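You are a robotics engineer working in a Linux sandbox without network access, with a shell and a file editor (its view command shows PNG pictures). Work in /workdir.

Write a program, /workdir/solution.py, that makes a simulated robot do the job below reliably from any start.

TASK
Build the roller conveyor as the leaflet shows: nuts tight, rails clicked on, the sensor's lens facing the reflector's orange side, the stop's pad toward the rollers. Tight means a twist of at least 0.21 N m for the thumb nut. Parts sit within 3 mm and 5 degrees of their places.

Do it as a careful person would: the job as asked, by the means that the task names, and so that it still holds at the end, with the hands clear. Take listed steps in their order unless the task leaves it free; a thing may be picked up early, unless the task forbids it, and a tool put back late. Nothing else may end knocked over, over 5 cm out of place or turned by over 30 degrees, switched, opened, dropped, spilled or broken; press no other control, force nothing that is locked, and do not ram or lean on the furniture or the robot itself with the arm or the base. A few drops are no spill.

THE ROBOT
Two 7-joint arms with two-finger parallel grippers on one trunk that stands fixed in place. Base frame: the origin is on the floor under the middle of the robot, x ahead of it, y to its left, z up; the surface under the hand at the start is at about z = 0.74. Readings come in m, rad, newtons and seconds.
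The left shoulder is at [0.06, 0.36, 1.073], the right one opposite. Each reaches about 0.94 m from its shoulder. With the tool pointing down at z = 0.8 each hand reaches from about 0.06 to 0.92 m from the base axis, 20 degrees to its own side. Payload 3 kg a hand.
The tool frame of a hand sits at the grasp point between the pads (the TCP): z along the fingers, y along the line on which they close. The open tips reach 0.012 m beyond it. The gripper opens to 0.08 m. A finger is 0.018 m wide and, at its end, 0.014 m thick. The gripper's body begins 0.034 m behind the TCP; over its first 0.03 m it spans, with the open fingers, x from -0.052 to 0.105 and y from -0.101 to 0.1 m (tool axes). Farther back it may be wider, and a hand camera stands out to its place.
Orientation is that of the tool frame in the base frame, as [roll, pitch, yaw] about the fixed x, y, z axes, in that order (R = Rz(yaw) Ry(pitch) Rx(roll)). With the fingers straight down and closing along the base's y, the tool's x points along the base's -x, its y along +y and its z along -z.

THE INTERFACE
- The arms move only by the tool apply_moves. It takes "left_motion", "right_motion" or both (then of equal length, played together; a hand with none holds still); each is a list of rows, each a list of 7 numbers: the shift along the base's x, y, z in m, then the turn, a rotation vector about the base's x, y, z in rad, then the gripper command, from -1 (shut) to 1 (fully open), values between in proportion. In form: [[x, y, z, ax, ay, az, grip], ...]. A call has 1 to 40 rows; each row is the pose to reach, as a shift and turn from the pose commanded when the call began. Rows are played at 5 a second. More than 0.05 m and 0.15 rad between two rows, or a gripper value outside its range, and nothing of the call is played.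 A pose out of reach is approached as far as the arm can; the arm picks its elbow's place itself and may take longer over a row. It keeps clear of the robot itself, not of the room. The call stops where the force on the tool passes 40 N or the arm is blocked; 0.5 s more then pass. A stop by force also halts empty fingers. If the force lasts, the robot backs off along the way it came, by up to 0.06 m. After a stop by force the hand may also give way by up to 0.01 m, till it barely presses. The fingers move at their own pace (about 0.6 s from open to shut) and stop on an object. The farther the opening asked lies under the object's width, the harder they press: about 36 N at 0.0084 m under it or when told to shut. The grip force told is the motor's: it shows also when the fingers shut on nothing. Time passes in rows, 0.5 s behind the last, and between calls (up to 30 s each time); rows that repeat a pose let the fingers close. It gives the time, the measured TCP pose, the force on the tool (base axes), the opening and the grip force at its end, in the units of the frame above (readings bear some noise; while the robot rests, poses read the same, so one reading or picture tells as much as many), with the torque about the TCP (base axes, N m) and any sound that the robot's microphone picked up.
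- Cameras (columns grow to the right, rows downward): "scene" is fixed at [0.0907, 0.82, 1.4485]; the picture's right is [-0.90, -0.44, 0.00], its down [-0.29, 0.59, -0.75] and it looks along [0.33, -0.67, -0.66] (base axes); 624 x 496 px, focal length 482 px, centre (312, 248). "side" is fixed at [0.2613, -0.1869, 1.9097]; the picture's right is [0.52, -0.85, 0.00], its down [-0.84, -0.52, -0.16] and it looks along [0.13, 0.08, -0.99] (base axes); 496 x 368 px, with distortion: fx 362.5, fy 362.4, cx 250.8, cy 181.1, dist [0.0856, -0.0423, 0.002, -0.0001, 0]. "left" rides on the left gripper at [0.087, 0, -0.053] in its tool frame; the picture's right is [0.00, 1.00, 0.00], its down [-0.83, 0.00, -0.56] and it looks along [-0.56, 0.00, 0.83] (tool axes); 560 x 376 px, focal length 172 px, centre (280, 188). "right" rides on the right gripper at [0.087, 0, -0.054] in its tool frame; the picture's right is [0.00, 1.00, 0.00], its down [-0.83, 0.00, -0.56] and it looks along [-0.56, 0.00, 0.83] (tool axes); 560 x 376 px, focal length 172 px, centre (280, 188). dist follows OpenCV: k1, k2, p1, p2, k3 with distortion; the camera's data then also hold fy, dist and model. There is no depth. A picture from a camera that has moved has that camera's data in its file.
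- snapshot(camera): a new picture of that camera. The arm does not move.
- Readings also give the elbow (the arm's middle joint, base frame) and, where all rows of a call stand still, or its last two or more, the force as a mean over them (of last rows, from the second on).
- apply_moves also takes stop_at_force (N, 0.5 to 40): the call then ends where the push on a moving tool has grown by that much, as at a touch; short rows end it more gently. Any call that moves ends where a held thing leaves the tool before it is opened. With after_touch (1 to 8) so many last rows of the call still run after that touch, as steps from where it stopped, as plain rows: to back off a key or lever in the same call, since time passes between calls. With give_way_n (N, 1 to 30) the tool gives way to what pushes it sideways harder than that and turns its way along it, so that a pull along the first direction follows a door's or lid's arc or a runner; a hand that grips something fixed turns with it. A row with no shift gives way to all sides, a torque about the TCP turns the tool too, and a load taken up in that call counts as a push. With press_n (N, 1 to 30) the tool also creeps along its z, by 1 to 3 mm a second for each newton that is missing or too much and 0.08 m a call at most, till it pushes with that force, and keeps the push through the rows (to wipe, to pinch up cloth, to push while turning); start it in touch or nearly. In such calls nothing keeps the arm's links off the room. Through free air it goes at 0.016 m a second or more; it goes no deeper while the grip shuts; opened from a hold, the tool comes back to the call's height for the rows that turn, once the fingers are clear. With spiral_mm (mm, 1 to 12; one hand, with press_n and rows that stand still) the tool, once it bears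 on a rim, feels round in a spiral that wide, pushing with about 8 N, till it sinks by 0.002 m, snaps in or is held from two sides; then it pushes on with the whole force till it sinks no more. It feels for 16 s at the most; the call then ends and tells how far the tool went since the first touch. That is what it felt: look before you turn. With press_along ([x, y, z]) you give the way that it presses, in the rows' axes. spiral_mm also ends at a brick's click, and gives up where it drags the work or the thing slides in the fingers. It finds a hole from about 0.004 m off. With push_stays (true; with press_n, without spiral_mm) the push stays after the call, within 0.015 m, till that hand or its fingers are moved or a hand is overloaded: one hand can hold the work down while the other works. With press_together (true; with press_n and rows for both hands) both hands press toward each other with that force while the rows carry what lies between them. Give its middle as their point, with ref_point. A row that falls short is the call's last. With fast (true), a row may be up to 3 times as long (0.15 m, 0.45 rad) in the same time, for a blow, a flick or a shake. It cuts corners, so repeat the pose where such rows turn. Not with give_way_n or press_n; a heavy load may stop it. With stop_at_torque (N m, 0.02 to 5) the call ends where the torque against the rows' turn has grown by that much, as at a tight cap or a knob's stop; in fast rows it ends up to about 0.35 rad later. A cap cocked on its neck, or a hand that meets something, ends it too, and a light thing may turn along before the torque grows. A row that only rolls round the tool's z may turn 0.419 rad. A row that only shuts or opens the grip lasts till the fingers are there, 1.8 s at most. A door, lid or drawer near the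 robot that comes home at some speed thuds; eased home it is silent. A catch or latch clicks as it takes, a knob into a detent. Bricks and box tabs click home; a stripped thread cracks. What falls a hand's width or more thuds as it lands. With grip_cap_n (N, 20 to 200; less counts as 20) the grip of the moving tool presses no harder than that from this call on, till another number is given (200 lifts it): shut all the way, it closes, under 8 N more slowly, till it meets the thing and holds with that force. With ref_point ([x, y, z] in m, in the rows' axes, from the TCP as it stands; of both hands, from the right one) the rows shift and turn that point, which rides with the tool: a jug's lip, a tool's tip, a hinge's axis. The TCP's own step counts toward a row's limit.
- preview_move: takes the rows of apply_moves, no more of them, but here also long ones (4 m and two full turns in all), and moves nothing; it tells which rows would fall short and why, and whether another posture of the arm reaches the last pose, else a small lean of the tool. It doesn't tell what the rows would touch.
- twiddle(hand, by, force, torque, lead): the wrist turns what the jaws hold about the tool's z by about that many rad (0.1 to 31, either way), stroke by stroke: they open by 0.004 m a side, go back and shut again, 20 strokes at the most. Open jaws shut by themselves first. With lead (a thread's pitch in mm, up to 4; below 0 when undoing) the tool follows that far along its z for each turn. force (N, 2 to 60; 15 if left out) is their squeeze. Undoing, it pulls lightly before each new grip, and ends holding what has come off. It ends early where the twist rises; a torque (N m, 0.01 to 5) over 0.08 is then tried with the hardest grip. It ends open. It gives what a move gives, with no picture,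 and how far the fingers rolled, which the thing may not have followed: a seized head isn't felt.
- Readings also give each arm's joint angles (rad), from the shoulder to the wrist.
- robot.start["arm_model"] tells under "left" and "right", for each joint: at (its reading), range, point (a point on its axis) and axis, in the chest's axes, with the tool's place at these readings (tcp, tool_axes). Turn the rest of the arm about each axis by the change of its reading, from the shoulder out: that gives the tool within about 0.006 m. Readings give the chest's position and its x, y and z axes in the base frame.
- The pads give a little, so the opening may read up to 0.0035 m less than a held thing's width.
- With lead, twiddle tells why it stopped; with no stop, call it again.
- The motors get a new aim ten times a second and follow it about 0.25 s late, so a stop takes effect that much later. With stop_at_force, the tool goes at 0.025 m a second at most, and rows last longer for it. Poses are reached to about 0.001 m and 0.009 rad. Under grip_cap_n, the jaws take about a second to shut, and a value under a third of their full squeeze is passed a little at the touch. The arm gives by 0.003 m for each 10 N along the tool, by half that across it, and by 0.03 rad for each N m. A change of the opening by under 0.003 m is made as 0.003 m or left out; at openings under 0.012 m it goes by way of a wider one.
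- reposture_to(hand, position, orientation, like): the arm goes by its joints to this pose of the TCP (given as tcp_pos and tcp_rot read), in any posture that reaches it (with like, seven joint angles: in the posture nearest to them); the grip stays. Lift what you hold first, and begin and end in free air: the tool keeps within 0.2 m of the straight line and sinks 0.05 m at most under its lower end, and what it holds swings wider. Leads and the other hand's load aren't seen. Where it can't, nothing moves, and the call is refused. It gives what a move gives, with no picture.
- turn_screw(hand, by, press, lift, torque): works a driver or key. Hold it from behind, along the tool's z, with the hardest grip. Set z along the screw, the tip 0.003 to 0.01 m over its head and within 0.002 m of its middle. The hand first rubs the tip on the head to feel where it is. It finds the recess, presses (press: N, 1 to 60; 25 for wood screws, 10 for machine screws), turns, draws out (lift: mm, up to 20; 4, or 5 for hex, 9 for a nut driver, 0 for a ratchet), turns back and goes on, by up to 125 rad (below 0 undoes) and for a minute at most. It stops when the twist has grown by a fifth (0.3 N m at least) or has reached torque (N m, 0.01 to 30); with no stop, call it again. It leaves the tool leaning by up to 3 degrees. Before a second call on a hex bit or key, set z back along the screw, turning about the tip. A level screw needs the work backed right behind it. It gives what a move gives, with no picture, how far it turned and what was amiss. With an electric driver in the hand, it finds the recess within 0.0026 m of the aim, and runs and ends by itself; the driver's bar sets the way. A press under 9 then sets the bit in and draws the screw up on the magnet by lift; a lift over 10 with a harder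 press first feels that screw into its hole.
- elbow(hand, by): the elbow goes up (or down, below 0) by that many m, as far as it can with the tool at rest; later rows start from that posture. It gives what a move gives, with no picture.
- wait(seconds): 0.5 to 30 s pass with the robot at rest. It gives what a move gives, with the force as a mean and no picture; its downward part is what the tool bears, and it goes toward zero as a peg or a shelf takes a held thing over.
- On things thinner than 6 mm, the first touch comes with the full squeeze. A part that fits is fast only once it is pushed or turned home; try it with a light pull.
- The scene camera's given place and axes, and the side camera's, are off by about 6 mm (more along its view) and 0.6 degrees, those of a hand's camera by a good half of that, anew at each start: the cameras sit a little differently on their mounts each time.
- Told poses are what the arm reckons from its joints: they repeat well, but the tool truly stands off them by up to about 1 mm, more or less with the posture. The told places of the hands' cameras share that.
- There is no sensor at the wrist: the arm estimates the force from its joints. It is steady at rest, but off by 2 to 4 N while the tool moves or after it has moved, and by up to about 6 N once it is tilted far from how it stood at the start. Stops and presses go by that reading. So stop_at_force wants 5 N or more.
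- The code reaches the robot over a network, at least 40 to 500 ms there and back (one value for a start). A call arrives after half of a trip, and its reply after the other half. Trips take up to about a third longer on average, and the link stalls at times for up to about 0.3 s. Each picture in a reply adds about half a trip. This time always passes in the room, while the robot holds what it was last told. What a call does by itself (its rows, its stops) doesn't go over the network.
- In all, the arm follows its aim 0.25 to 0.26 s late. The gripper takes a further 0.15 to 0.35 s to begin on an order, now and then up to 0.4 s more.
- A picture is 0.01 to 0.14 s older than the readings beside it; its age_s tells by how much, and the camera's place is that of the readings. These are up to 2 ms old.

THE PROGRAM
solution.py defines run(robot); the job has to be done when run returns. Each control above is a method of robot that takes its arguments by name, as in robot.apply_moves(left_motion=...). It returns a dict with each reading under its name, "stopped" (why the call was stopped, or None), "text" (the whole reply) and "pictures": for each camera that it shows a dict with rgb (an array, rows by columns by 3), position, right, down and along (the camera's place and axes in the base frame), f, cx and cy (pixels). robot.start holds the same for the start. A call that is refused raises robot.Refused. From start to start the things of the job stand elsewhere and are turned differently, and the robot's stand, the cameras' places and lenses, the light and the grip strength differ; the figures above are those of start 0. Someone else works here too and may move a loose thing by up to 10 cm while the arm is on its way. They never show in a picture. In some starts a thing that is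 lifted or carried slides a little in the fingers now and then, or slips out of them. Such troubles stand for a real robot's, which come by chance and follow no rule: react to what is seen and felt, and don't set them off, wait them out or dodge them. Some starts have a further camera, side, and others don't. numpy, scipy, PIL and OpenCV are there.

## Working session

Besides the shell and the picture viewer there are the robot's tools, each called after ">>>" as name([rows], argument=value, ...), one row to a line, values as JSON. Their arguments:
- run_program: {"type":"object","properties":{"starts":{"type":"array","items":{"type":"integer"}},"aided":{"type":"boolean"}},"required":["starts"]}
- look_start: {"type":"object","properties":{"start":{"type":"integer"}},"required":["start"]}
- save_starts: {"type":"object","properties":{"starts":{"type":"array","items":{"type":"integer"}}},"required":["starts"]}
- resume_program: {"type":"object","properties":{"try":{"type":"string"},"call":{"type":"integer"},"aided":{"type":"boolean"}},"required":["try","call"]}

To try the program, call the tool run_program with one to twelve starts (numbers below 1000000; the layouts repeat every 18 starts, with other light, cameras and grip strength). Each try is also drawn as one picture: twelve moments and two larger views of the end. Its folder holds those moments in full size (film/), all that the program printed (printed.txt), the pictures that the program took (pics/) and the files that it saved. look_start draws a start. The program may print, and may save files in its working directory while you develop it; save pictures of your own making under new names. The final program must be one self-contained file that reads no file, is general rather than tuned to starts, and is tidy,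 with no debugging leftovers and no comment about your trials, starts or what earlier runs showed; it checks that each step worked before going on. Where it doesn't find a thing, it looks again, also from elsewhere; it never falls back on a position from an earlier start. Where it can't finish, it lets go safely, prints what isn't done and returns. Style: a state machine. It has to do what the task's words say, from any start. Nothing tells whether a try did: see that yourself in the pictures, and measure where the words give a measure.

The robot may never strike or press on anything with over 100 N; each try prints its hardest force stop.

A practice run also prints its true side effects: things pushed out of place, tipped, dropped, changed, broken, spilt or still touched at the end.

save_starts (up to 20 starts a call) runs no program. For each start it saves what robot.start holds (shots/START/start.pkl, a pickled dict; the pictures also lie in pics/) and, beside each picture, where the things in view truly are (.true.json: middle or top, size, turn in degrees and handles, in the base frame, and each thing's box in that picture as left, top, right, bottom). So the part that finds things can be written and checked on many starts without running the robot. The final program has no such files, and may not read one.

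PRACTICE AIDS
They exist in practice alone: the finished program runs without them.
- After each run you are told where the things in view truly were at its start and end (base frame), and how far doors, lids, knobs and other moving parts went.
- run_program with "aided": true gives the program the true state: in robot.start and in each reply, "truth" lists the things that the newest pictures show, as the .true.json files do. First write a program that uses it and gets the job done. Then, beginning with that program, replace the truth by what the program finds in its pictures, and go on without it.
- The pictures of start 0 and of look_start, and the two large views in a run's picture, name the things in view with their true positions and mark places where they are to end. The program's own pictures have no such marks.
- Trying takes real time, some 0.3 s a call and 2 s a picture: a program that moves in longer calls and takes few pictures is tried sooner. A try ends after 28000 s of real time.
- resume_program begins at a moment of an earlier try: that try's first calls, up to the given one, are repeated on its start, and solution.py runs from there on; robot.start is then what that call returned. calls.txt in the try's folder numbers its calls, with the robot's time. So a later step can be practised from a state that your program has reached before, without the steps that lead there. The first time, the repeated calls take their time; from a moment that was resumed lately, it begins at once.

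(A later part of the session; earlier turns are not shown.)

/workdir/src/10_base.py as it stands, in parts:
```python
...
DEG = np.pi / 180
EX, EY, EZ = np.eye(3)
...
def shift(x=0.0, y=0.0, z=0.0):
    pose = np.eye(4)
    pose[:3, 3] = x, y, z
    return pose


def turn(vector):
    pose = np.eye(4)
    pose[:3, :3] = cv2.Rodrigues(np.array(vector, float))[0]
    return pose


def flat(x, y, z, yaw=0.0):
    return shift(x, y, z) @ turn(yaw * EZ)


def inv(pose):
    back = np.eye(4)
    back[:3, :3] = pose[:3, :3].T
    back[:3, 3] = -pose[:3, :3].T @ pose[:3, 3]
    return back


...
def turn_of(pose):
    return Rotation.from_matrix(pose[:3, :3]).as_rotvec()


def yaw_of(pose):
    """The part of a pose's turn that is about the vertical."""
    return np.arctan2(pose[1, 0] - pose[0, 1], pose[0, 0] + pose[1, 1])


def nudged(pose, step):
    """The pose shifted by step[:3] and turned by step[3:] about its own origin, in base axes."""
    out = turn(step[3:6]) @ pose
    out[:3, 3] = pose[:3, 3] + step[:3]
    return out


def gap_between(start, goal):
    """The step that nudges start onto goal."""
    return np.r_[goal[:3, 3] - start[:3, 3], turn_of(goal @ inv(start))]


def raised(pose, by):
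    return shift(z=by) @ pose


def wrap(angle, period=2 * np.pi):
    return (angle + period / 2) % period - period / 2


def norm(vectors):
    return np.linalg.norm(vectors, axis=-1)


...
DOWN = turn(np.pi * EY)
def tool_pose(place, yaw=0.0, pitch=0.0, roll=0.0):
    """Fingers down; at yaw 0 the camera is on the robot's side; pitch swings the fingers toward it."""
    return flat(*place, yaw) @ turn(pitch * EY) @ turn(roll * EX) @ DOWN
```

```bash
cd /workdir && cat > dev/ex3.py <<'E'

import re
np.set_printoptions(precision=2,suppress=True,linewidth=200)
class Arm:
    def __init__(self, robot, readings, hand, bench):
        self.robot, self.readings, self.hand = robot, readings, hand
        self.side = 1 if hand == "left" else -1
        self.bench = shift(*bench)
        self.shoulder=np.array([60,360*self.side,1073.])-bench
        self.aim = self.pose
        self.opening = 80 if readings[hand+'_finger_force']<5 else 0
    @property
    def pose(self):
        pose = shift(*1000*np.array(self.readings[self.hand+"_tcp_pos"]))
        pose[:3, :3] = Rotation.from_euler("xyz", self.readings[self.hand+"_tcp_rot"]).as_matrix()
        return inv(self.bench)@pose
    def coordinates(self, pose):
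        upright = pose @ DOWN
        out = pose[:3, 3] - self.shoulder
        middle = np.arctan2(out[1], out[0]) - self.side * np.pi / 4
        yaw = middle + wrap(yaw_of(upright) - middle)
        return np.r_[pose[:3, 3], turn_of(upright @ turn(-yaw * EZ))[:2], yaw]
    def path(self, start, goal, step):
        a, b = self.coordinates(start), self.coordinates(goal)
        count = int(max(1, np.ceil(norm((b - a)[:3]) / step), np.ceil(norm((b - a)[3:]) / 0.125)))
        steps = [a + (b - a) * k / count for k in range(1, count + 1)]
        return [shift(*s[:3]) @ turn([s[3], s[4], 0]) @ turn(s[5] * EZ) @ DOWN for s in steps]
    def rows(self,part):
        return [[*map(float, gap_between(self.aim, pose)*(.001,.001,.001,1,1,1)), self.opening / 40 - 1] for pose in part]
    def take(self,r):
        self.readings.update(r)
        ex=[l for l in r['text'].split('\n') if not re.match(r'(clock|left_|right_|chest|left joints|right joints)',l)]
        if ex: print('   TEXT',ex)
    def play(self, poses, **options):
        while poses:
            part, poses = poses[:20], poses[20:]
            r=self.robot.apply_moves(**{self.hand + "_motion": self.rows(part)}, **options)
            self.take(r)
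            self.aim = part[-1]
            if r['stopped']:
                print('STOPPED',r['stopped']);self.aim=self.pose;break
        return r
    def go(self,goal,step=40,hold=0,**o):
        p=self.path(self.aim,goal,step)
        return self.play(p+p[-1:]*hold,**o)
    def grip(self,w,**o):
        self.opening=w;self.play([self.aim],**o)
    def snap(self):
        r=self.robot.snapshot(camera=self.hand);self.readings.update(r);return r
    def say(s,tag='',goal=None):
        L=s.readings;h=s.hand
        e=gap_between(s.aim if goal is None else goal,s.pose)*(1,1,1,1000,1000,1000)
        print(tag,'t=%.1f'%L['clock'],s.pose[:3,3],'err',e.round(1),'F',L[h+'_ft_force'],'T',L[h+'_wrist_torque'],'w',L[h+'_grip_width'],'g',L[h+'_finger_force'])
    def near(s,goal,a=30,b=12):
        s.go(raised(goal,a));s.say(' n0')
        s.go(raised(goal,b),8,hold=1);s.say(' n1')
        fix=gap_between(s.pose,s.aim)
        s.go(nudged(goal,fix),6,hold=1);s.say(' n2',goal)
def view(a,c,yaw=0,tilt=0):
    a.go(tool_pose(c,yaw*DEG,tilt*DEG)@shift(-87,0,53.5),hold=1);return a.snap()
def pick(a,g,w,top=130):
    a.opening=w;h=g.copy();h[2,3]=top;a.go(h);a.near(g);a.grip(0);a.say('grip',g);a.go(h,20);a.say('lift')
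def over(a,g,top=130):
    h=g.copy();h[2,3]=top;a.go(h)
def arms(robot):
    R=dict(robot.start)
    return Arm(robot,R,'left',np.array([499.86,-28.86,752.36])),Arm(robot,R,'right',np.array([500.51,-30.43,753.46]))
def W(x,y,z): return np.array([x-500,y+30,z-752.7])
def park(a): over(a,a.aim,200);a.go(tool_pose(W(350,500*a.side,1050)))
E
cat src/10_base.py dev/ex3.py - > solution.py <<'E'
def run(robot):
    l,r=arms(robot)
    park(l)
    for yaw in (24,204,114):
      p=robot.preview_move(right_motion=r.rows([tool_pose(W(400,-200,950),yaw/2*DEG),tool_pose(W(288,-74,903),yaw*DEG),tool_pose(W(288,-74,765),yaw*DEG)]))
      print(p)
    for (x,y,yaw),(px,py) in zip([(428,-189,84),(463,-2,-17),(522,-117,-58)],[(700,-330),(700,-385),(700,-440)]):
        pick(r,tool_pose(W(x,y,763+4),yaw*DEG),32)
        g=tool_pose(W(px,py,750+4.5),0);over(r,g);r.near(g);r.grip(32);over(r,g)
    r.snap();park(r)
    for (x,y,yaw),side in (((475,225,175),1),((413,431,132),-1)):
        F=flat(*W(x,y,740),yaw*DEG)
        G=tool_pose((0,27.6,44),np.pi)
        pick(l,F@G,24,150);l.snap()
        T=flat(side*72.6,0,0,side*90*DEG)@G
        over(l,T,150);l.near(raised(T,18));l.snap()
        l.go(raised(l.aim,-21),2,stop_at_force=10);l.say('down',T);l.snap()
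        l.grip(20);l.say('open',T);over(l,T,100);l.snap();over(l,T,150)
    for (x,y),side in (((294,114),1),((312,51),-1)):
        g=tool_pose(W(x,y,740+20),-90*DEG)
        pick(l,g,38);l.snap()
        T=tool_pose((side*88.9,0,15+20),-90*DEG)
        over(l,T);l.near(raised(T,4));l.snap()
        l.go(raised(l.aim,-12),1,stop_at_force=6);l.say('down',T);l.snap()
        for k in range(3):
            l.take(robot.twiddle(hand='left',by=20,lead=.8,torque=.3));l.aim=l.pose;l.say('tw',T);l.snap()
        l.opening=36;over(l,l.aim);l.snap()
E

```

```text
(no output)
```

>>> run_program(starts=[0])

```text
start 0: the program ran to its end; ended at 413 s after 125 calls; force stops 0; side effects: none; picture: runs/010_start0/film.png
truly, at the start (base frame, m): side frame middle [0.475, 0.225, 0.766], turned 175.0 degrees; side frame middle [0.413, 0.431, 0.766], turned 132.0 degrees; steel roller middle [0.428, -0.189, 0.763], turned -6.0 degrees; steel roller middle [0.425, -0.323, 0.756], turned -77.0 degrees; steel roller middle [0.463, -0.002, 0.763], turned 73.0 degrees; steel roller middle [0.375, -0.498, 0.75], turned -97.0 degrees; rubber roller middle [0.307, -0.215, 0.75], turned 100.0 degrees; steel roller middle [0.522, -0.117, 0.763], turned 32.0 degrees; rubber roller middle [0.555, -0.246, 0.75], turned 96.0 degrees; steel roller middle [0.773, -0.24, 0.75], turned -150.0 degrees; light sensor middle [0.311, -0.063, 0.763], turned -66.0 degrees; reflector middle [0.64, -0.185, 0.782], turned 151.0 degrees; end stop middle [0.335, 0.005, 0.775], turned -92.0 degrees; thumb nut middle [0.294, 0.114, 0.749], turned -12.0 degrees; guide rail middle [0.497, -0.399, 0.749], turned 3.0 degrees; thumb nut middle [0.312, 0.051, 0.749], turned -107.0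 degrees
truly, at the end (base frame, m): side frame middle [0.571, -0.029, 0.779], turned 90.0 degrees; side frame middle [0.4, 0.343, 0.766], turned 129.0 degrees; steel roller middle [0.7, -0.33, 0.75], turned -90.0 degrees; steel roller middle [0.425, -0.323, 0.756], turned -77.0 degrees; steel roller middle [0.7, -0.386, 0.75], turned 90.0 degrees; steel roller middle [0.375, -0.498, 0.75], turned -97.0 degrees; rubber roller middle [0.307, -0.215, 0.75], turned 100.0 degrees; steel roller middle [0.696, -0.44, 0.75], turned 94.0 degrees; rubber roller middle [0.555, -0.246, 0.75], turned 96.0 degrees; steel roller middle [0.773, -0.24, 0.75], turned -150.0 degrees; light sensor middle [0.311, -0.063, 0.763], turned -66.0 degrees; reflector middle [0.64, -0.185, 0.782], turned 151.0 degrees; end stop middle [0.331, 0.002, 0.775], turned -88.0 degrees; thumb nut middle [0.589, -0.03, 0.768], turned -6.0 degrees; guide rail middle [0.497, -0.399, 0.749], turned 3.0 degrees; thumb nut middle [0.411, -0.03, 0.765], turned -107.0 degrees
.46  29.14] err [  12.8   17.5   -5.9   20.8   -4.8 -607.8] F [-0.9, 1.2, -2.6] T [-0.34, 0.08, -0.28] w 0.0 g 2.3
   TEXT ['fingers rolled: 0.0', 'strokes: 0', 'stopped: the jaws are shut, and hold nothing']
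tw t=231.6 [101.74  17.46  29.14] err [  12.8   17.5   -5.9   20.8   -4.8 -607.8] F [-1.1, 1.3, -2.5] T [-0.33, 0.1, -0.28] w 0.0 g 2.2
 n0 t=236.4 [-187.46   80.36   37.44] err [ 0.5 -0.6  0.1 -0.   3.6  0.2] F [0.9, 1.0, -0.6] T [-0.26, 0.06, -0.05] w 0.039 g 0.0
 n1 t=237.8 [-187.76   80.76   18.74] err [ 0.2 -0.2 -0.6 -2.   3.6  0.2] F [-0.3, 1.7, -2.4] T [-0.35, 0.04, -0.24] w 0.039 g 0.0
 n2 t=238.9 [-187.46   80.96    7.84] err [ 0.5 -0.   0.5 -2.   3.6  0.2] F [-1.1, 1.0, -1.1] T [-0.32, -0.02, -0.29] w 0.039 g 0.1
grip t=240.1 [-187.56   80.86    7.84] err [ 0.4 -0.1  0.5  1.  -4.6  0.2] F [-1.5, 0.0, -1.9] T [-0.35, 0.04, -0.25] w 0.0265 g 36.5
lift t=242.1 [-187.86   80.46  129.64] err [ 0.1 -0.5 -0.4 -3.   1.6  0.2] F [1.4, -0.6, -1.2] T [-0.2, 0.32, -0.35] w 0.0265 g 35.8
 n0 t=244.5 [-89.16  -1.14  68.64] err [-0.3 -1.1 -0.4 -5.   0.4  0.2] F [0.5, -0.5, -1.9] T [-0.04, 0.28, -0.06] w 0.0265 g 36.1
 n1 t=245.9 [-88.76  -0.14  51.24] err [ 0.1 -0.1  0.2 -3.   0.4  2.2] F [2.3, -0.2, -1.6] T [0.0, 0.38, -0.03] w 0.0265 g 36.0
 n2 t=247.3 [-88.86  -0.54  38.64] err [ 0.  -0.5 -0.4 -3.   0.4  0.2] F [1.3, -0.9, -1.2] T [-0.12, 0.34, -0.01] w 0.0265 g 35.9
   TEXT ["stopped in row 12 (left hand): the force on the tool changed by as much as was asked; the commanded pose now lies on the row's line, as far along as the tool got"]
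STOPPED stopped in row 12 (left hand): the force on the tool changed by as much as was asked; the commanded pose now lies on the row's line, as far along as the tool got
down t=250.4 [-89.16  -0.24  29.44] err [-0.3 -0.2 -5.6 -3.  -3.6  0.2] F [2.0, 0.1, -1.5] T [-0.2, 0.36, -0.06] w 0.0265 g 36.1
   TEXT ['fingers rolled: 19.024', 'strokes: 7']
tw t=315.4 [-89.36  -1.24  26.74] err [  -0.5   -1.2   -8.3   -2.4  -16.2 2958.3] F [-0.9, 2.0, -1.5] T [-0.5, 0.09, -0.27] w 0.0416 g 0.1
   TEXT ['fingers rolled: 15.708', 'strokes: 6']
tw t=378.0 [-89.06  -0.94  24.84] err [  -0.2   -0.9  -10.2  -21.1   -8.5 2955.3] F [-0.9, 0.7, 0.0] T [-0.18, -0.09, -0.28] w 0.0416 g 0.0
   TEXT ['fingers rolled: 2.356', 'strokes: 4', 'stopped: the twist at the wrist rose to the torque asked for']
tw t=411.8 [-89.26  -1.14  25.04] err [   -0.4    -1.1   -10.      5.9   -12.2 -1158.8] F [0.0, 0.7, -1.2] T [-0.32, 0.22, -0.14] w 0.0416 g 0.1
```

```bash
cd /workdir && cut -c1-420 runs/010_start0/printed.txt | head -100 | sed 's/ T \[[^]]*\]//'
```

```text
{'stopped': None, 'text': 'every row is in reach', 'every row is in reach': '', 'pictures': {}}
{'stopped': None, 'text': 'right hand would fall short: row 2, 3 (row 2: joint 7 at its end (1 is at the shoulder); short by 0.022 m and 0.576 rad; another posture of the arm reaches the last pose)', 'right hand would fall short': 'row 2, 3 (row 2: joint 7 at its end (1 is at the shoulder); short by 0.022 m and 0.576 rad; another posture of the arm reaches the last pose)', 'pictures': {}}
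{'stopped': None, 'text': 'every row is in reach', 'every row is in reach': '', 'pictures': {}}
 n0 t=8.5 [ -72.31 -158.27   44.34] err [-0.3  0.7  0.  -0.2 -1.6  0.5] F [0.6, 1.1, 0.1] w 0.0317 g 0.1
 n1 t=9.9 [ -71.71 -159.27   26.54] err [ 0.3 -0.3  0.2 -0.2 -1.6  0.5] F [-0.9, 0.8, -2.1] w 0.0317 g 0.1
 n2 t=11.2 [ -72.21 -158.57   14.14] err [-0.2  0.4 -0.2  0.1  0.6  0.5] F [-0.6, -0.6, -0.8] w 0.0317 g 0.0
grip t=12.4 [ -72.21 -158.57   14.04] err [-0.2  0.4 -0.3  0.1  0.6  0.5] F [-0.8, -0.3, -1.0] w 0.019 g 36.2
lift t=14.3 [ -72.91 -159.57  130.34] err [-0.9 -0.6  0.3  0.1  0.6  0.5] F [-0.6, 0.3, -2.8] w 0.019 g 35.9
 n0 t=18.6 [ 199.69 -300.27   31.74] err [-0.3 -0.3 -0.1  1.6 -3.   4.6] F [0.2, 0.4, -3.0] w 0.019 g 35.9
 n1 t=20.0 [ 199.89 -299.97   13.84] err [-0.1  0.   0.   1.6 -3.   4.6] F [-0.1, 1.4, -1.8] w 0.019 g 36.0
 n2 t=21.3 [ 199.79 -300.07    1.84] err [-0.2 -0.1  0.  -2.6  5.  -3.6] F [0.6, 2.1, -3.0] w 0.019 g 36.3
 n0 t=28.0 [-36.81  27.53  44.94] err [ 0.2 -0.5  0.6 -1.5  0.5  0.1] F [0.4, 0.8, -0.9] w 0.032 g 0.1
 n1 t=29.4 [-36.91  27.83  26.14] err [ 0.1 -0.2 -0.2 -2.1 -1.4  0.1] F [0.9, 1.5, -1.6] w 0.032 g 0.0
 n2 t=30.6 [-37.31  27.43  13.94] err [-0.3 -0.6 -0.4 -2.1 -1.4  0.1] F [-1.0, 0.9, -0.5] w 0.032 g 0.0
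grip t=31.7 [-37.51  27.73  13.94] err [-0.5 -0.3 -0.4  2.4  2.4  1.1] F [-0.7, 0.7, -1.2] w 0.019 g 35.7
lift t=33.5 [-36.61  27.33 129.84] err [ 0.4 -0.7 -0.2  2.4  2.4  1.1] F [-0.8, 0.2, -3.0] w 0.019 g 35.8
 n0 t=37.7 [ 200.39 -355.17   32.74] err [ 0.4 -0.2  0.9  1.6 -3.  -0.6] F [-1.4, 1.5, -2.0] w 0.019 g 36.3
 n1 t=39.0 [ 200.09 -355.27   13.64] err [ 0.1 -0.3 -0.2  1.6 -2.   1.6] F [-0.8, 2.0, -2.2] w 0.019 g 36.2
 n2 t=40.2 [ 199.99 -355.47    2.14] err [-0.  -0.5  0.3  1.6 -2.   1.6] F [0.4, 0.9, -2.2] w 0.019 g 35.9
 n0 t=46.3 [ 21.39 -87.37  44.24] err [-0.6 -0.4 -0.1  0.2 -4.1  5.7] F [-1.0, 1.0, -0.9] w 0.032 g 0.0
 n1 t=47.7 [ 22.39 -87.67  26.34] err [ 0.4 -0.7  0.   0.2 -4.1  5.7] F [-1.8, 0.5, -2.3] w 0.032 g 0.0
 n2 t=49.0 [ 21.29 -86.97  14.34] err [-0.7  0.   0.  -4.6  3.7 -5.3] F [-2.2, 1.5, -1.4] w 0.032 g 0.0
grip t=50.2 [ 21.29 -86.97  14.14] err [-0.7  0.  -0.2 -4.6  3.7 -5.3] F [-2.3, 1.5, -1.3] w 0.019 g 35.8
lift t=52.0 [ 21.49 -87.17 130.04] err [-0.5 -0.2  0.  -3.6  2.  -3.3] F [0.1, 1.0, -1.9] w 0.019 g 36.0
 n0 t=55.8 [ 199.29 -410.27   31.84] err [-0.7 -0.3  0.   1.6 -4.   1.6] F [-1.2, 0.3, 0.2] w 0.019 g 36.3
 n1 t=57.1 [ 200.09 -410.17   15.54] err [ 0.1 -0.2  1.7  1.6 -4.   1.6] F [-0.6, -0.4, 1.8] w 0.019 g 36.0
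 n2 t=58.5 [ 202.89 -410.57   13.94] err [  2.9  -0.6  12.1  -4.6 -30.   -0.5] F [-6.0, 1.5, 23.2] w 0.019 g 36.5
 n0 t=70.0 [-27.46 227.46  61.74] err [-0.1 -0.   0.4 -1.6  0.1 -0.3] F [0.3, 0.0, -1.1] w 0.0242 g 0.1
 n1 t=71.4 [-27.96 227.26  43.14] err [-0.6 -0.2 -0.2 -1.6  0.1 -0.3] F [0.7, 0.2, -1.2] w 0.0242 g 0.1
 n2 t=72.6 [-26.86 227.66  31.74] err [ 0.5  0.2  0.4 -1.6  0.1 -0.3] F [1.4, -0.5, -1.9] w 0.0242 g 0.2
grip t=73.7 [-26.76 227.66  31.74] err [ 0.6  0.2  0.4 -1.8 -1.9 -0.3] F [2.0, -0.5, -1.1] w 0.0039 g 36.3
lift t=75.5 [-27.76 227.36 149.84] err [-0.4 -0.1 -0.2 -3.6  0.3 -0.3] F [-1.6, 0.1, -3.6] w 0.0039 g 35.3
 n0 t=79.6 [45.34 -0.34 91.74] err [ 0.3 -0.3 -0.3 -0.   1.6  2.2] F [-0.2, 1.1, -3.7] w 0.0039 g 35.9
 n1 t=80.9 [44.84 -0.24 73.94] err [-0.2 -0.2 -0.1 -0.   1.6  3.2] F [1.2, 0.8, -2.6] w 0.0039 g 36.0
 n2 t=82.1 [45.54  0.06 62.04] err [ 0.5  0.1  0.  -3.  -3.6 -3.8] F [-0.3, 1.2, -2.4] w 0.0039 g 35.6
   TEXT ["stopped in row 11 (left hand): the force on the tool changed by as much as was asked; the commanded pose now lies on the row's line, as far along as the tool got"]
STOPPED stopped in row 11 (left hand): the force on the tool changed by as much as was asked; the commanded pose now lies on the row's line, as far along as the tool got
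down t=85.4 [44.64 -0.64 44.64] err [-0.4 -0.6  0.6 -2.  -1.6 -1.8] F [0.0, 0.3, -2.2] w 0.0039 g 36.0
open t=86.8 [45.74 -0.44 44.74] err [ 0.7 -0.4  0.7 -3.  -1.6 -1.8] F [1.1, 0.8, -1.2] w 0.02 g 0.1
 n0 t=93.0 [-106.66  443.06   61.24] err [ 0.9  0.5 -0.1  3.3  3.8 -4.8] F [-1.2, 0.7, -0.2] w 0.0239 g 0.1
 n1 t=94.4 [-107.56  442.96   43.14] err [-0.   0.4 -0.2  4.8  2.1 -6.8] F [0.3, 1.8, 0.3] w 0.0239 g 0.1
 n2 t=95.6 [-107.46  442.86   31.54] err [ 0.1  0.3  0.2 -3.3 -0.8  2.2] F [-0.1, 0.4, -1.1] w 0.0239 g 0.2
grip t=96.8 [-107.46  442.86   31.54] err [ 0.1  0.3  0.2 -3.3 -0.8  2.2] F [0.0, 0.4, -1.1] w 0.0 g 27.4
lift t=98.5 [-107.26  442.86  150.24] err [ 0.3  0.3  0.2 -3.3 -0.8  2.2] F [0.0, 0.2, -2.0] w 0.0 g 27.9
 n0 t=104.8 [-44.26   0.06  92.14] err [ 0.7  0.1  0.1  0.   3.6 -3.2] F [0.5, 0.4, -0.7] w 0.0 g 28.3
 n1 t=106.2 [-44.16   0.36  74.04] err [ 0.8  0.4  0.  -2.   3.6 -5.2] F [-2.0, -0.9, -0.3] w 0.0 g 28.3
 n2 t=107.5 [-45.36  -0.24  62.14] err [-0.4 -0.2  0.1  3.  -3.6  3.8] F [-0.3, -0.1, -0.4] w 0.0 g 27.8
down t=110.4 [-45.66  -0.44  40.64] err [-0.7 -0.4 -3.4  3.  -3.6  3.8] F [0.5, -0.7, -0.9] w 0.0 g 28.3
open t=111.7 [-45.56  -0.34  40.74] err [-0.6 -0.3 -3.3  3.  -3.6  3.8] F [0.5, -0.7, -0.9] w 0.02 g 0.2
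 n0 t=121.8 [-205.56  144.76   37.24] err [ 0.4  0.8 -0.1  2.  -3.6 -1.8] F [0.5, 1.3, 0.4] w 0.038 g 0.2
 n1 t=123.1 [-205.26  145.26   18.94] err [ 0.7  1.3 -0.4  3.  -3.6 -1.8] F [0.9, 0.4, 0.4] w 0.038 g 0.0
 n2 t=124.3 [-206.56  143.06    7.54] err [-0.6 -0.9  0.2 -2.   3.6 -1.8] F [1.2, 1.1, -1.3] w 0.038 g 0.0
grip t=125.5 [-206.56  142.96    7.54] err [-0.6 -1.   0.2 -2.   3.6 -1.8] F [1.2, 1.0, -1.3] w 0.0265 g 35.8
lift t=127.8 [-205.46  144.76  129.44] err [ 0.5  0.8 -0.6  2.  -3.6 -1.8] F [0.5, 1.0, -0.2] w 0.0265 g 36.0
 n0 t=132.9 [89.84  0.66 68.74] err [ 0.9  0.7 -0.3  2.  -3.6 -1.8] F [0.2, 0.4, -1.7] w 0.0265 g 35.8
 n1 t=134.3 [89.64  0.56 50.84] err [ 0.7  0.6 -0.2  2.  -3.6 -1.8] F [2.0, 0.2, -1.6] w 0.0265 g 35.9
 n2 t=135.4 [88.24 -0.14 38.84] err [-0.7 -0.1 -0.2 -2.   3.6 -1.8] F [0.8, 1.0, -2.2] w 0.0265 g 35.5
   TEXT ["stopped in row 12 (left hand): the force on the tool changed by as much as was asked; the commanded pose now lies on the row's line, as far along as the tool got"]
STOPPED stopped in row 12 (left hand): the force on the tool changed by as much as was asked; the commanded pose now lies on the row's line, as far along as the tool got
down t=138.4 [88.64 -0.74 29.44] err [-0.3 -0.7 -5.6 -2.   5.6 -1.8] F [0.2, -0.4, -1.5] w 0.0265 g 36.5
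   TEXT ['fingers rolled: 18.5', 'strokes: 7']
tw t=203.6 [89.84  0.96 27.04] err [    0.9     1.     -8.      7.     15.6 -2814.8] F [2.7, 1.4, -2.3] w 0.0411 g 0.0
   TEXT ['fingers rolled: 0.0', 'strokes: 0', 'stopped: the grip shut on nothing']
tw t=229.5 [101.74  17.46  29.14] err [  12.8   17.5   -5.9   20.8   -4.8 -607.8] F [-0.9, 1.2, -2.6] w 0.0 g 2.3
   TEXT ['fingers rolled: 0.0', 'strokes: 0', 'stopped: the jaws are shut, and hold nothing']
tw t=231.6 [101.74  17.46  29.14] err [  12.8   17.5   -5.9   20.8   -4.8 -607.8] F [-1.1, 1.3, -2.5] w 0.0 g 2.2
 n0 t=236.4 [-187.46   80.36   37.44] err [ 0.5 -0.6  0.1 -0.   3.6  0.2] F [0.9, 1.0, -0.6] w 0.039 g 0.0
 n1 t=237.8 [-187.76   80.76   18.74] err [ 0.2 -0.2 -0.6 -2.   3.6  0.2] F [-0.3, 1.7, -2.4] w 0.039 g 0.0
 n2 t=238.9 [-187.46   80.96    7.84] err [ 0.5 -0.   0.5 -2.   3.6  0.2] F [-1.1, 1.0, -1.1] w 0.039 g 0.1
grip t=240.1 [-187.56   80.86    7.84] err [ 0.4 -0.1  0.5  1.  -4.6  0.2] F [-1.5, 0.0, -1.9] w 0.0265 g 36.5
lift t=242.1 [-187.86   80.46  129.64] err [ 0.1 -0.5 -0.4 -3.   1.6  0.2] F [1.4, -0.6, -1.2] w 0.0265 g 35.8
 n0 t=244.5 [-89.16  -1.14  68.64] err [-0.3 -1.1 -0.4 -5.   0.4  0.2] F [0.5, -0.5, -1.9] w 0.0265 g 36.1
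 n1 t=245.9 [-88.76  -0.14  51.24] err [ 0.1 -0.1  0.2 -3.   0.4  2.2] F [2.3, -0.2, -1.6] w 0.0265 g 36.0
 n2 t=247.3 [-88.86  -0.54  38.64] err [ 0.  -0.5 -0.4 -3.   0.4  0.2] F [1.3, -0.9, -1.2] w 0.0265 g 35.9
   TEXT ["stopped in row 12 (left hand): the force on the tool changed by as much as was asked; the commanded pose now lies on the row's line, as far along as the tool got"]
STOPPED stopped in row 12 (left hand): the force on the tool changed by as much as was asked; the commanded pose now lies on the row's line, as far along as the tool got
down t=250.4 [-89.16  -0.24  29.44] err [-0.3 -0.2 -5.6 -3.  -3.6  0.2] F [2.0, 0.1, -1.5] w 0.0265 g 36.1
   TEXT ['fingers rolled: 19.024', 'strokes: 7']
tw t=315.4 [-89.36  -1.24  26.74] err [  -0.5   -1.2   -8.3   -2.4  -16.2 2958.3] F [-0.9, 2.0, -1.5] w 0.0416 g 0.1
   TEXT ['fingers rolled: 15.708', 'strokes: 6']
tw t=378.0 [-89.06  -0.94  24.84] err [  -0.2   -0.9  -10.2  -21.1   -8.5 2955.3] F [-0.9, 0.7, 0.0] w 0.0416 g 0.0
   TEXT ['fingers rolled: 2.356', 'strokes: 4', 'stopped: the twist at the wrist rose to the torque asked for']
tw t=411.8 [-89.26  -1.14  25.04] err [   -0.4    -1.1   -10.      5.9   -12.2 -1158.8] F [0.0, 0.7, -1.2] w 0.0416 g 0.1
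```

View /workdir/runs/010_start0/film.png

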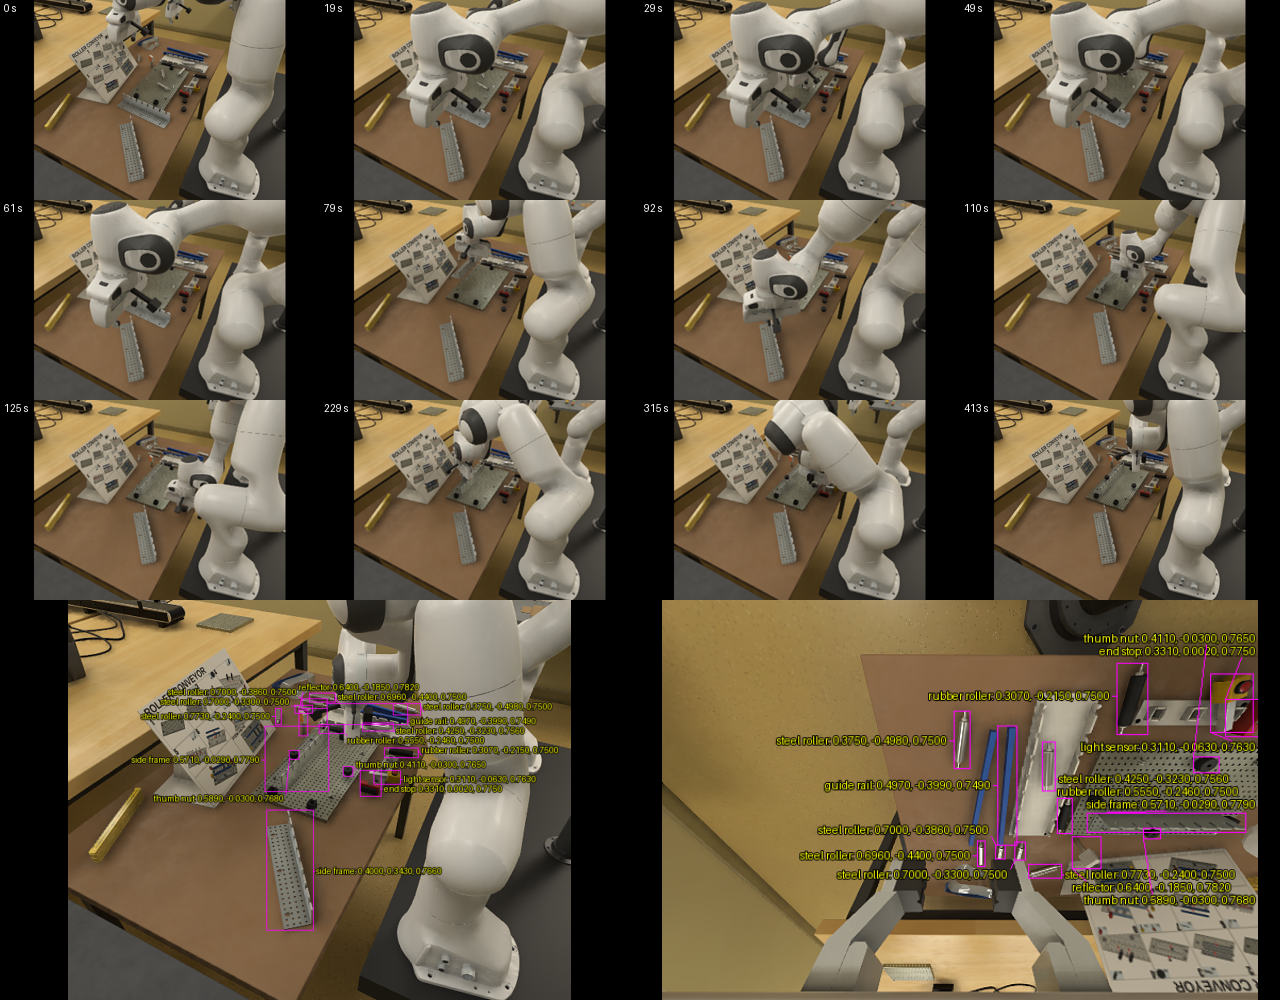

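```bash
cd /workdir
awk '$2>110 && $2<118' runs/010_start0/calls.txt
cat src/10_base.py dev/ex3.py - > solution.py <<'E'
def run(robot):
    l,r=arms(robot)
    for (x,y,yaw),side in (((400,343,129),-1),):
        F=flat(*W(x,y,740),yaw*DEG)
        G=tool_pose((0,27.6,44),np.pi)
        pick(l,F@G,24,150);l.snap()
        T=flat(side*72.6,0,0,side*90*DEG)@G
        over(l,T,150);l.near(raised(T,18));l.snap()
        l.go(raised(l.aim,-21),2,stop_at_force=10);l.say('down',T);l.snap()
        l.grip(20);l.say('open',T);over(l,T,100);l.snap();over(l,T,150)
    for (x,y),side in (((294,114),1),((312,51),-1)):
        g=tool_pose(W(x,y,740+22),-90*DEG)
        pick(l,g,38);l.snap()
        T=tool_pose((side*88.9,0,15+22),45*DEG)
        over(l,T);l.go(raised(T,4),15);l.snap()
        l.go(raised(l.aim,-12),1,stop_at_force=6);l.say('down',T);l.snap()
        z=l.pose[2,3]
        at=lambda z,a:tool_pose((side*88.9,0,z),a*DEG)
        for k in range(30):
            if side==1:
                l.grip(0,grip_cap_n=20)
                rr=l.play([at(z-j/16,45-22.5*j) for j in (1,2,3,4,4)],stop_at_torque=.5);l.say('st%d'%k);z=max(z-.25,25.3)
                l.grip(35);print('     open',l.readings['left_wrist_torque'])
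            else:
                rr=robot.twiddle(hand='left',by=1.57,lead=1,torque=.35);l.take(rr);l.aim=l.pose;l.say('tw%d'%k,at(z,-45));z=max(z-.25,25.3)
                l.opening=35
            l.play([at(z,45-22.5*j) for j in (3.3,2.5,1.7,.8,0)])
            if rr['stopped']: break
        l.snap()
        for tq in (.3,.4,.5,.7,1.,1.5):
            rr=robot.twiddle(hand='left',by=1,lead=1,torque=tq);l.take(rr);l.aim=l.pose;l.say('tq%.1f'%tq,at(z,45));l.opening=35;l.go(at(z,45),grip_cap_n=200)
        l.opening=36;over(l,l.aim);l.snap()
E
```

```text
75 110.4 s apply_moves
76 110.5 s snapshot
77 111.7 s apply_moves
78 112.6 s apply_moves
79 112.7 s snapshot
80 113.7 s apply_moves
```

>>> resume_program(try="010_start0", call=80)

```text
start 0: the program crashed; ended at 531 s after 200 calls; force stops 0; side effects: none; picture: runs/011_start0/film.png
truly, at the start (base frame, m): side frame middle [0.475, 0.225, 0.766], turned 175.0 degrees; side frame middle [0.413, 0.431, 0.766], turned 132.0 degrees; steel roller middle [0.428, -0.189, 0.763], turned -6.0 degrees; steel roller middle [0.425, -0.323, 0.756], turned -77.0 degrees; steel roller middle [0.463, -0.002, 0.763], turned 73.0 degrees; steel roller middle [0.375, -0.498, 0.75], turned -97.0 degrees; rubber roller middle [0.307, -0.215, 0.75], turned 100.0 degrees; steel roller middle [0.522, -0.117, 0.763], turned 32.0 degrees; rubber roller middle [0.555, -0.246, 0.75], turned 96.0 degrees; steel roller middle [0.773, -0.24, 0.75], turned -150.0 degrees; light sensor middle [0.311, -0.063, 0.763], turned -66.0 degrees; reflector middle [0.64, -0.185, 0.782], turned 151.0 degrees; end stop middle [0.335, 0.005, 0.775], turned -92.0 degrees; thumb nut middle [0.294, 0.114, 0.749],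 turned -12.0 degrees; guide rail middle [0.497, -0.399, 0.749], turned 3.0 degrees; thumb nut middle [0.312, 0.051, 0.749], turned -107.0 degrees
truly, at the end (base frame, m): side frame middle [0.573, -0.029, 0.779], turned 90.0 degrees; side frame middle [0.428, -0.029, 0.779], turned -90.0 degrees; steel roller middle [0.7, -0.33, 0.75], turned -90.0 degrees; steel roller middle [0.425, -0.323, 0.756], turned -77.0 degrees; steel roller middle [0.7, -0.386, 0.75], turned 90.0 degrees; steel roller middle [0.375, -0.498, 0.75], turned -97.0 degrees; rubber roller middle [0.307, -0.215, 0.75], turned 100.0 degrees; steel roller middle [0.696, -0.44, 0.75], turned 94.0 degrees; rubber roller middle [0.555, -0.246, 0.75], turned 96.0 degrees; steel roller middle [0.773, -0.24, 0.75], turned -150.0 degrees; light sensor middle [0.311, -0.063, 0.763], turned -66.0 degrees; reflector middle [0.64, -0.185, 0.782], turned 151.0 degrees; end stop middle [0.335, 0.005, 0.775], turned -92.0 degrees; thumb nut middle [0.589, -0.03, 0.765], turned 10.0 degrees; guide rail middle [0.497, -0.399, 0.749], turned 3.0 degrees; thumb nut middle [0.411, -0.03, 0.768], turned 119.0 degrees
tw1 t=446.0 [-88.56  -1.64  35.84] err [ 0.3 -1.6 -0.   1.   1.8  1.8] F [1.0, -0.6, -1.2] T [-0.19, 0.29, -0.34] w 0.0413 g 0.1
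   TEXT ['fingers rolled: 1.571', 'strokes: 2']
tw2 t=455.4 [-88.66  -1.54  35.34] err [ 0.2 -1.5 -0.3 -2.5  2.5  1.8] F [-0.3, 0.7, -1.2] T [-0.42, 0.16, -0.11] w 0.0413 g 0.1
   TEXT ['fingers rolled: 1.571', 'strokes: 2']
tw3 t=464.7 [-88.06  -1.84  35.24] err [ 0.8 -1.8 -0.1  0.4 -0.4 -3.2] F [0.2, 0.1, -0.8] T [-0.14, 0.3, -0.14] w 0.0413 g 0.0
   TEXT ['fingers rolled: 1.571', 'strokes: 2']
tw4 t=474.1 [-88.96  -1.14  34.64] err [-0.1 -1.1 -0.5 -4.   4.  -0.2] F [-0.2, 0.4, -2.2] T [-0.13, 0.21, -0.25] w 0.0413 g 0.1
   TEXT ['fingers rolled: 1.571', 'strokes: 2']
tw5 t=483.5 [-88.56  -1.44  34.74] err [ 0.3 -1.4 -0.1  1.1 -1.1 -0.2] F [0.7, 0.8, -2.6] T [-0.32, 0.35, -0.26] w 0.0413 g 0.0
   TEXT ['fingers rolled: 1.571', 'strokes: 2']
tw6 t=493.0 [-88.26  -1.74  34.34] err [ 0.6 -1.7 -0.3 -2.5  2.5 -0.2] F [0.7, -0.9, -2.6] T [-0.15, 0.19, -0.35] w 0.0413 g 0.0
   TEXT ['fingers rolled: 1.571', 'strokes: 2']
tw7 t=502.4 [-88.66  -1.64  34.04] err [ 0.2 -1.6 -0.4  1.8  1.   3.8] F [0.9, 0.3, -1.3] T [-0.29, 0.24, -0.2] w 0.0413 g 0.1
   TEXT ['fingers rolled: 1.571', 'strokes: 2']
tw8 t=511.8 [-88.66  -1.44  33.94] err [ 0.2 -1.4 -0.2 -0.4  3.2 -3.2] F [-0.5, 0.1, -0.9] T [-0.07, 0.07, -0.28] w 0.0413 g 0.1
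   TEXT ['fingers rolled: 1.571', 'strokes: 2']
tw9 t=521.1 [-88.86  -1.54  34.14] err [ 0.  -1.5  0.2  2.4  1.8 -0.2] F [1.2, 0.5, -0.7] T [-0.31, 0.39, -0.15] w 0.0413 g 0.2
   TEXT ['fingers rolled: 1.571', 'strokes: 2']
tw10 t=530.5 [-88.26  -2.04  33.14] err [ 0.6 -2.  -0.5  0.4 -0.4 -0.2] F [2.6, -0.1, -1.5] T [-0.19, 0.42, -0.16] w 0.0413 g 0.1
Traceback (most recent call last):
  File "solution.py", line 191, in run
    l.play([at(z,45-22.5*j) for j in (3.3,2.5,1.7,.8,0)])
    ~~~~~~^^^^^^^^^^^^^^^^^^^^^^^^^^^^^^^^^^^^^^^^^^^^^^^
  File "solution.py", line 132, in play
    r=self.robot.apply_moves(**{self.hand + "_motion": self.rows(part)}, **options)
Refused: row 1 steps farther than a row can; nothing moved
```

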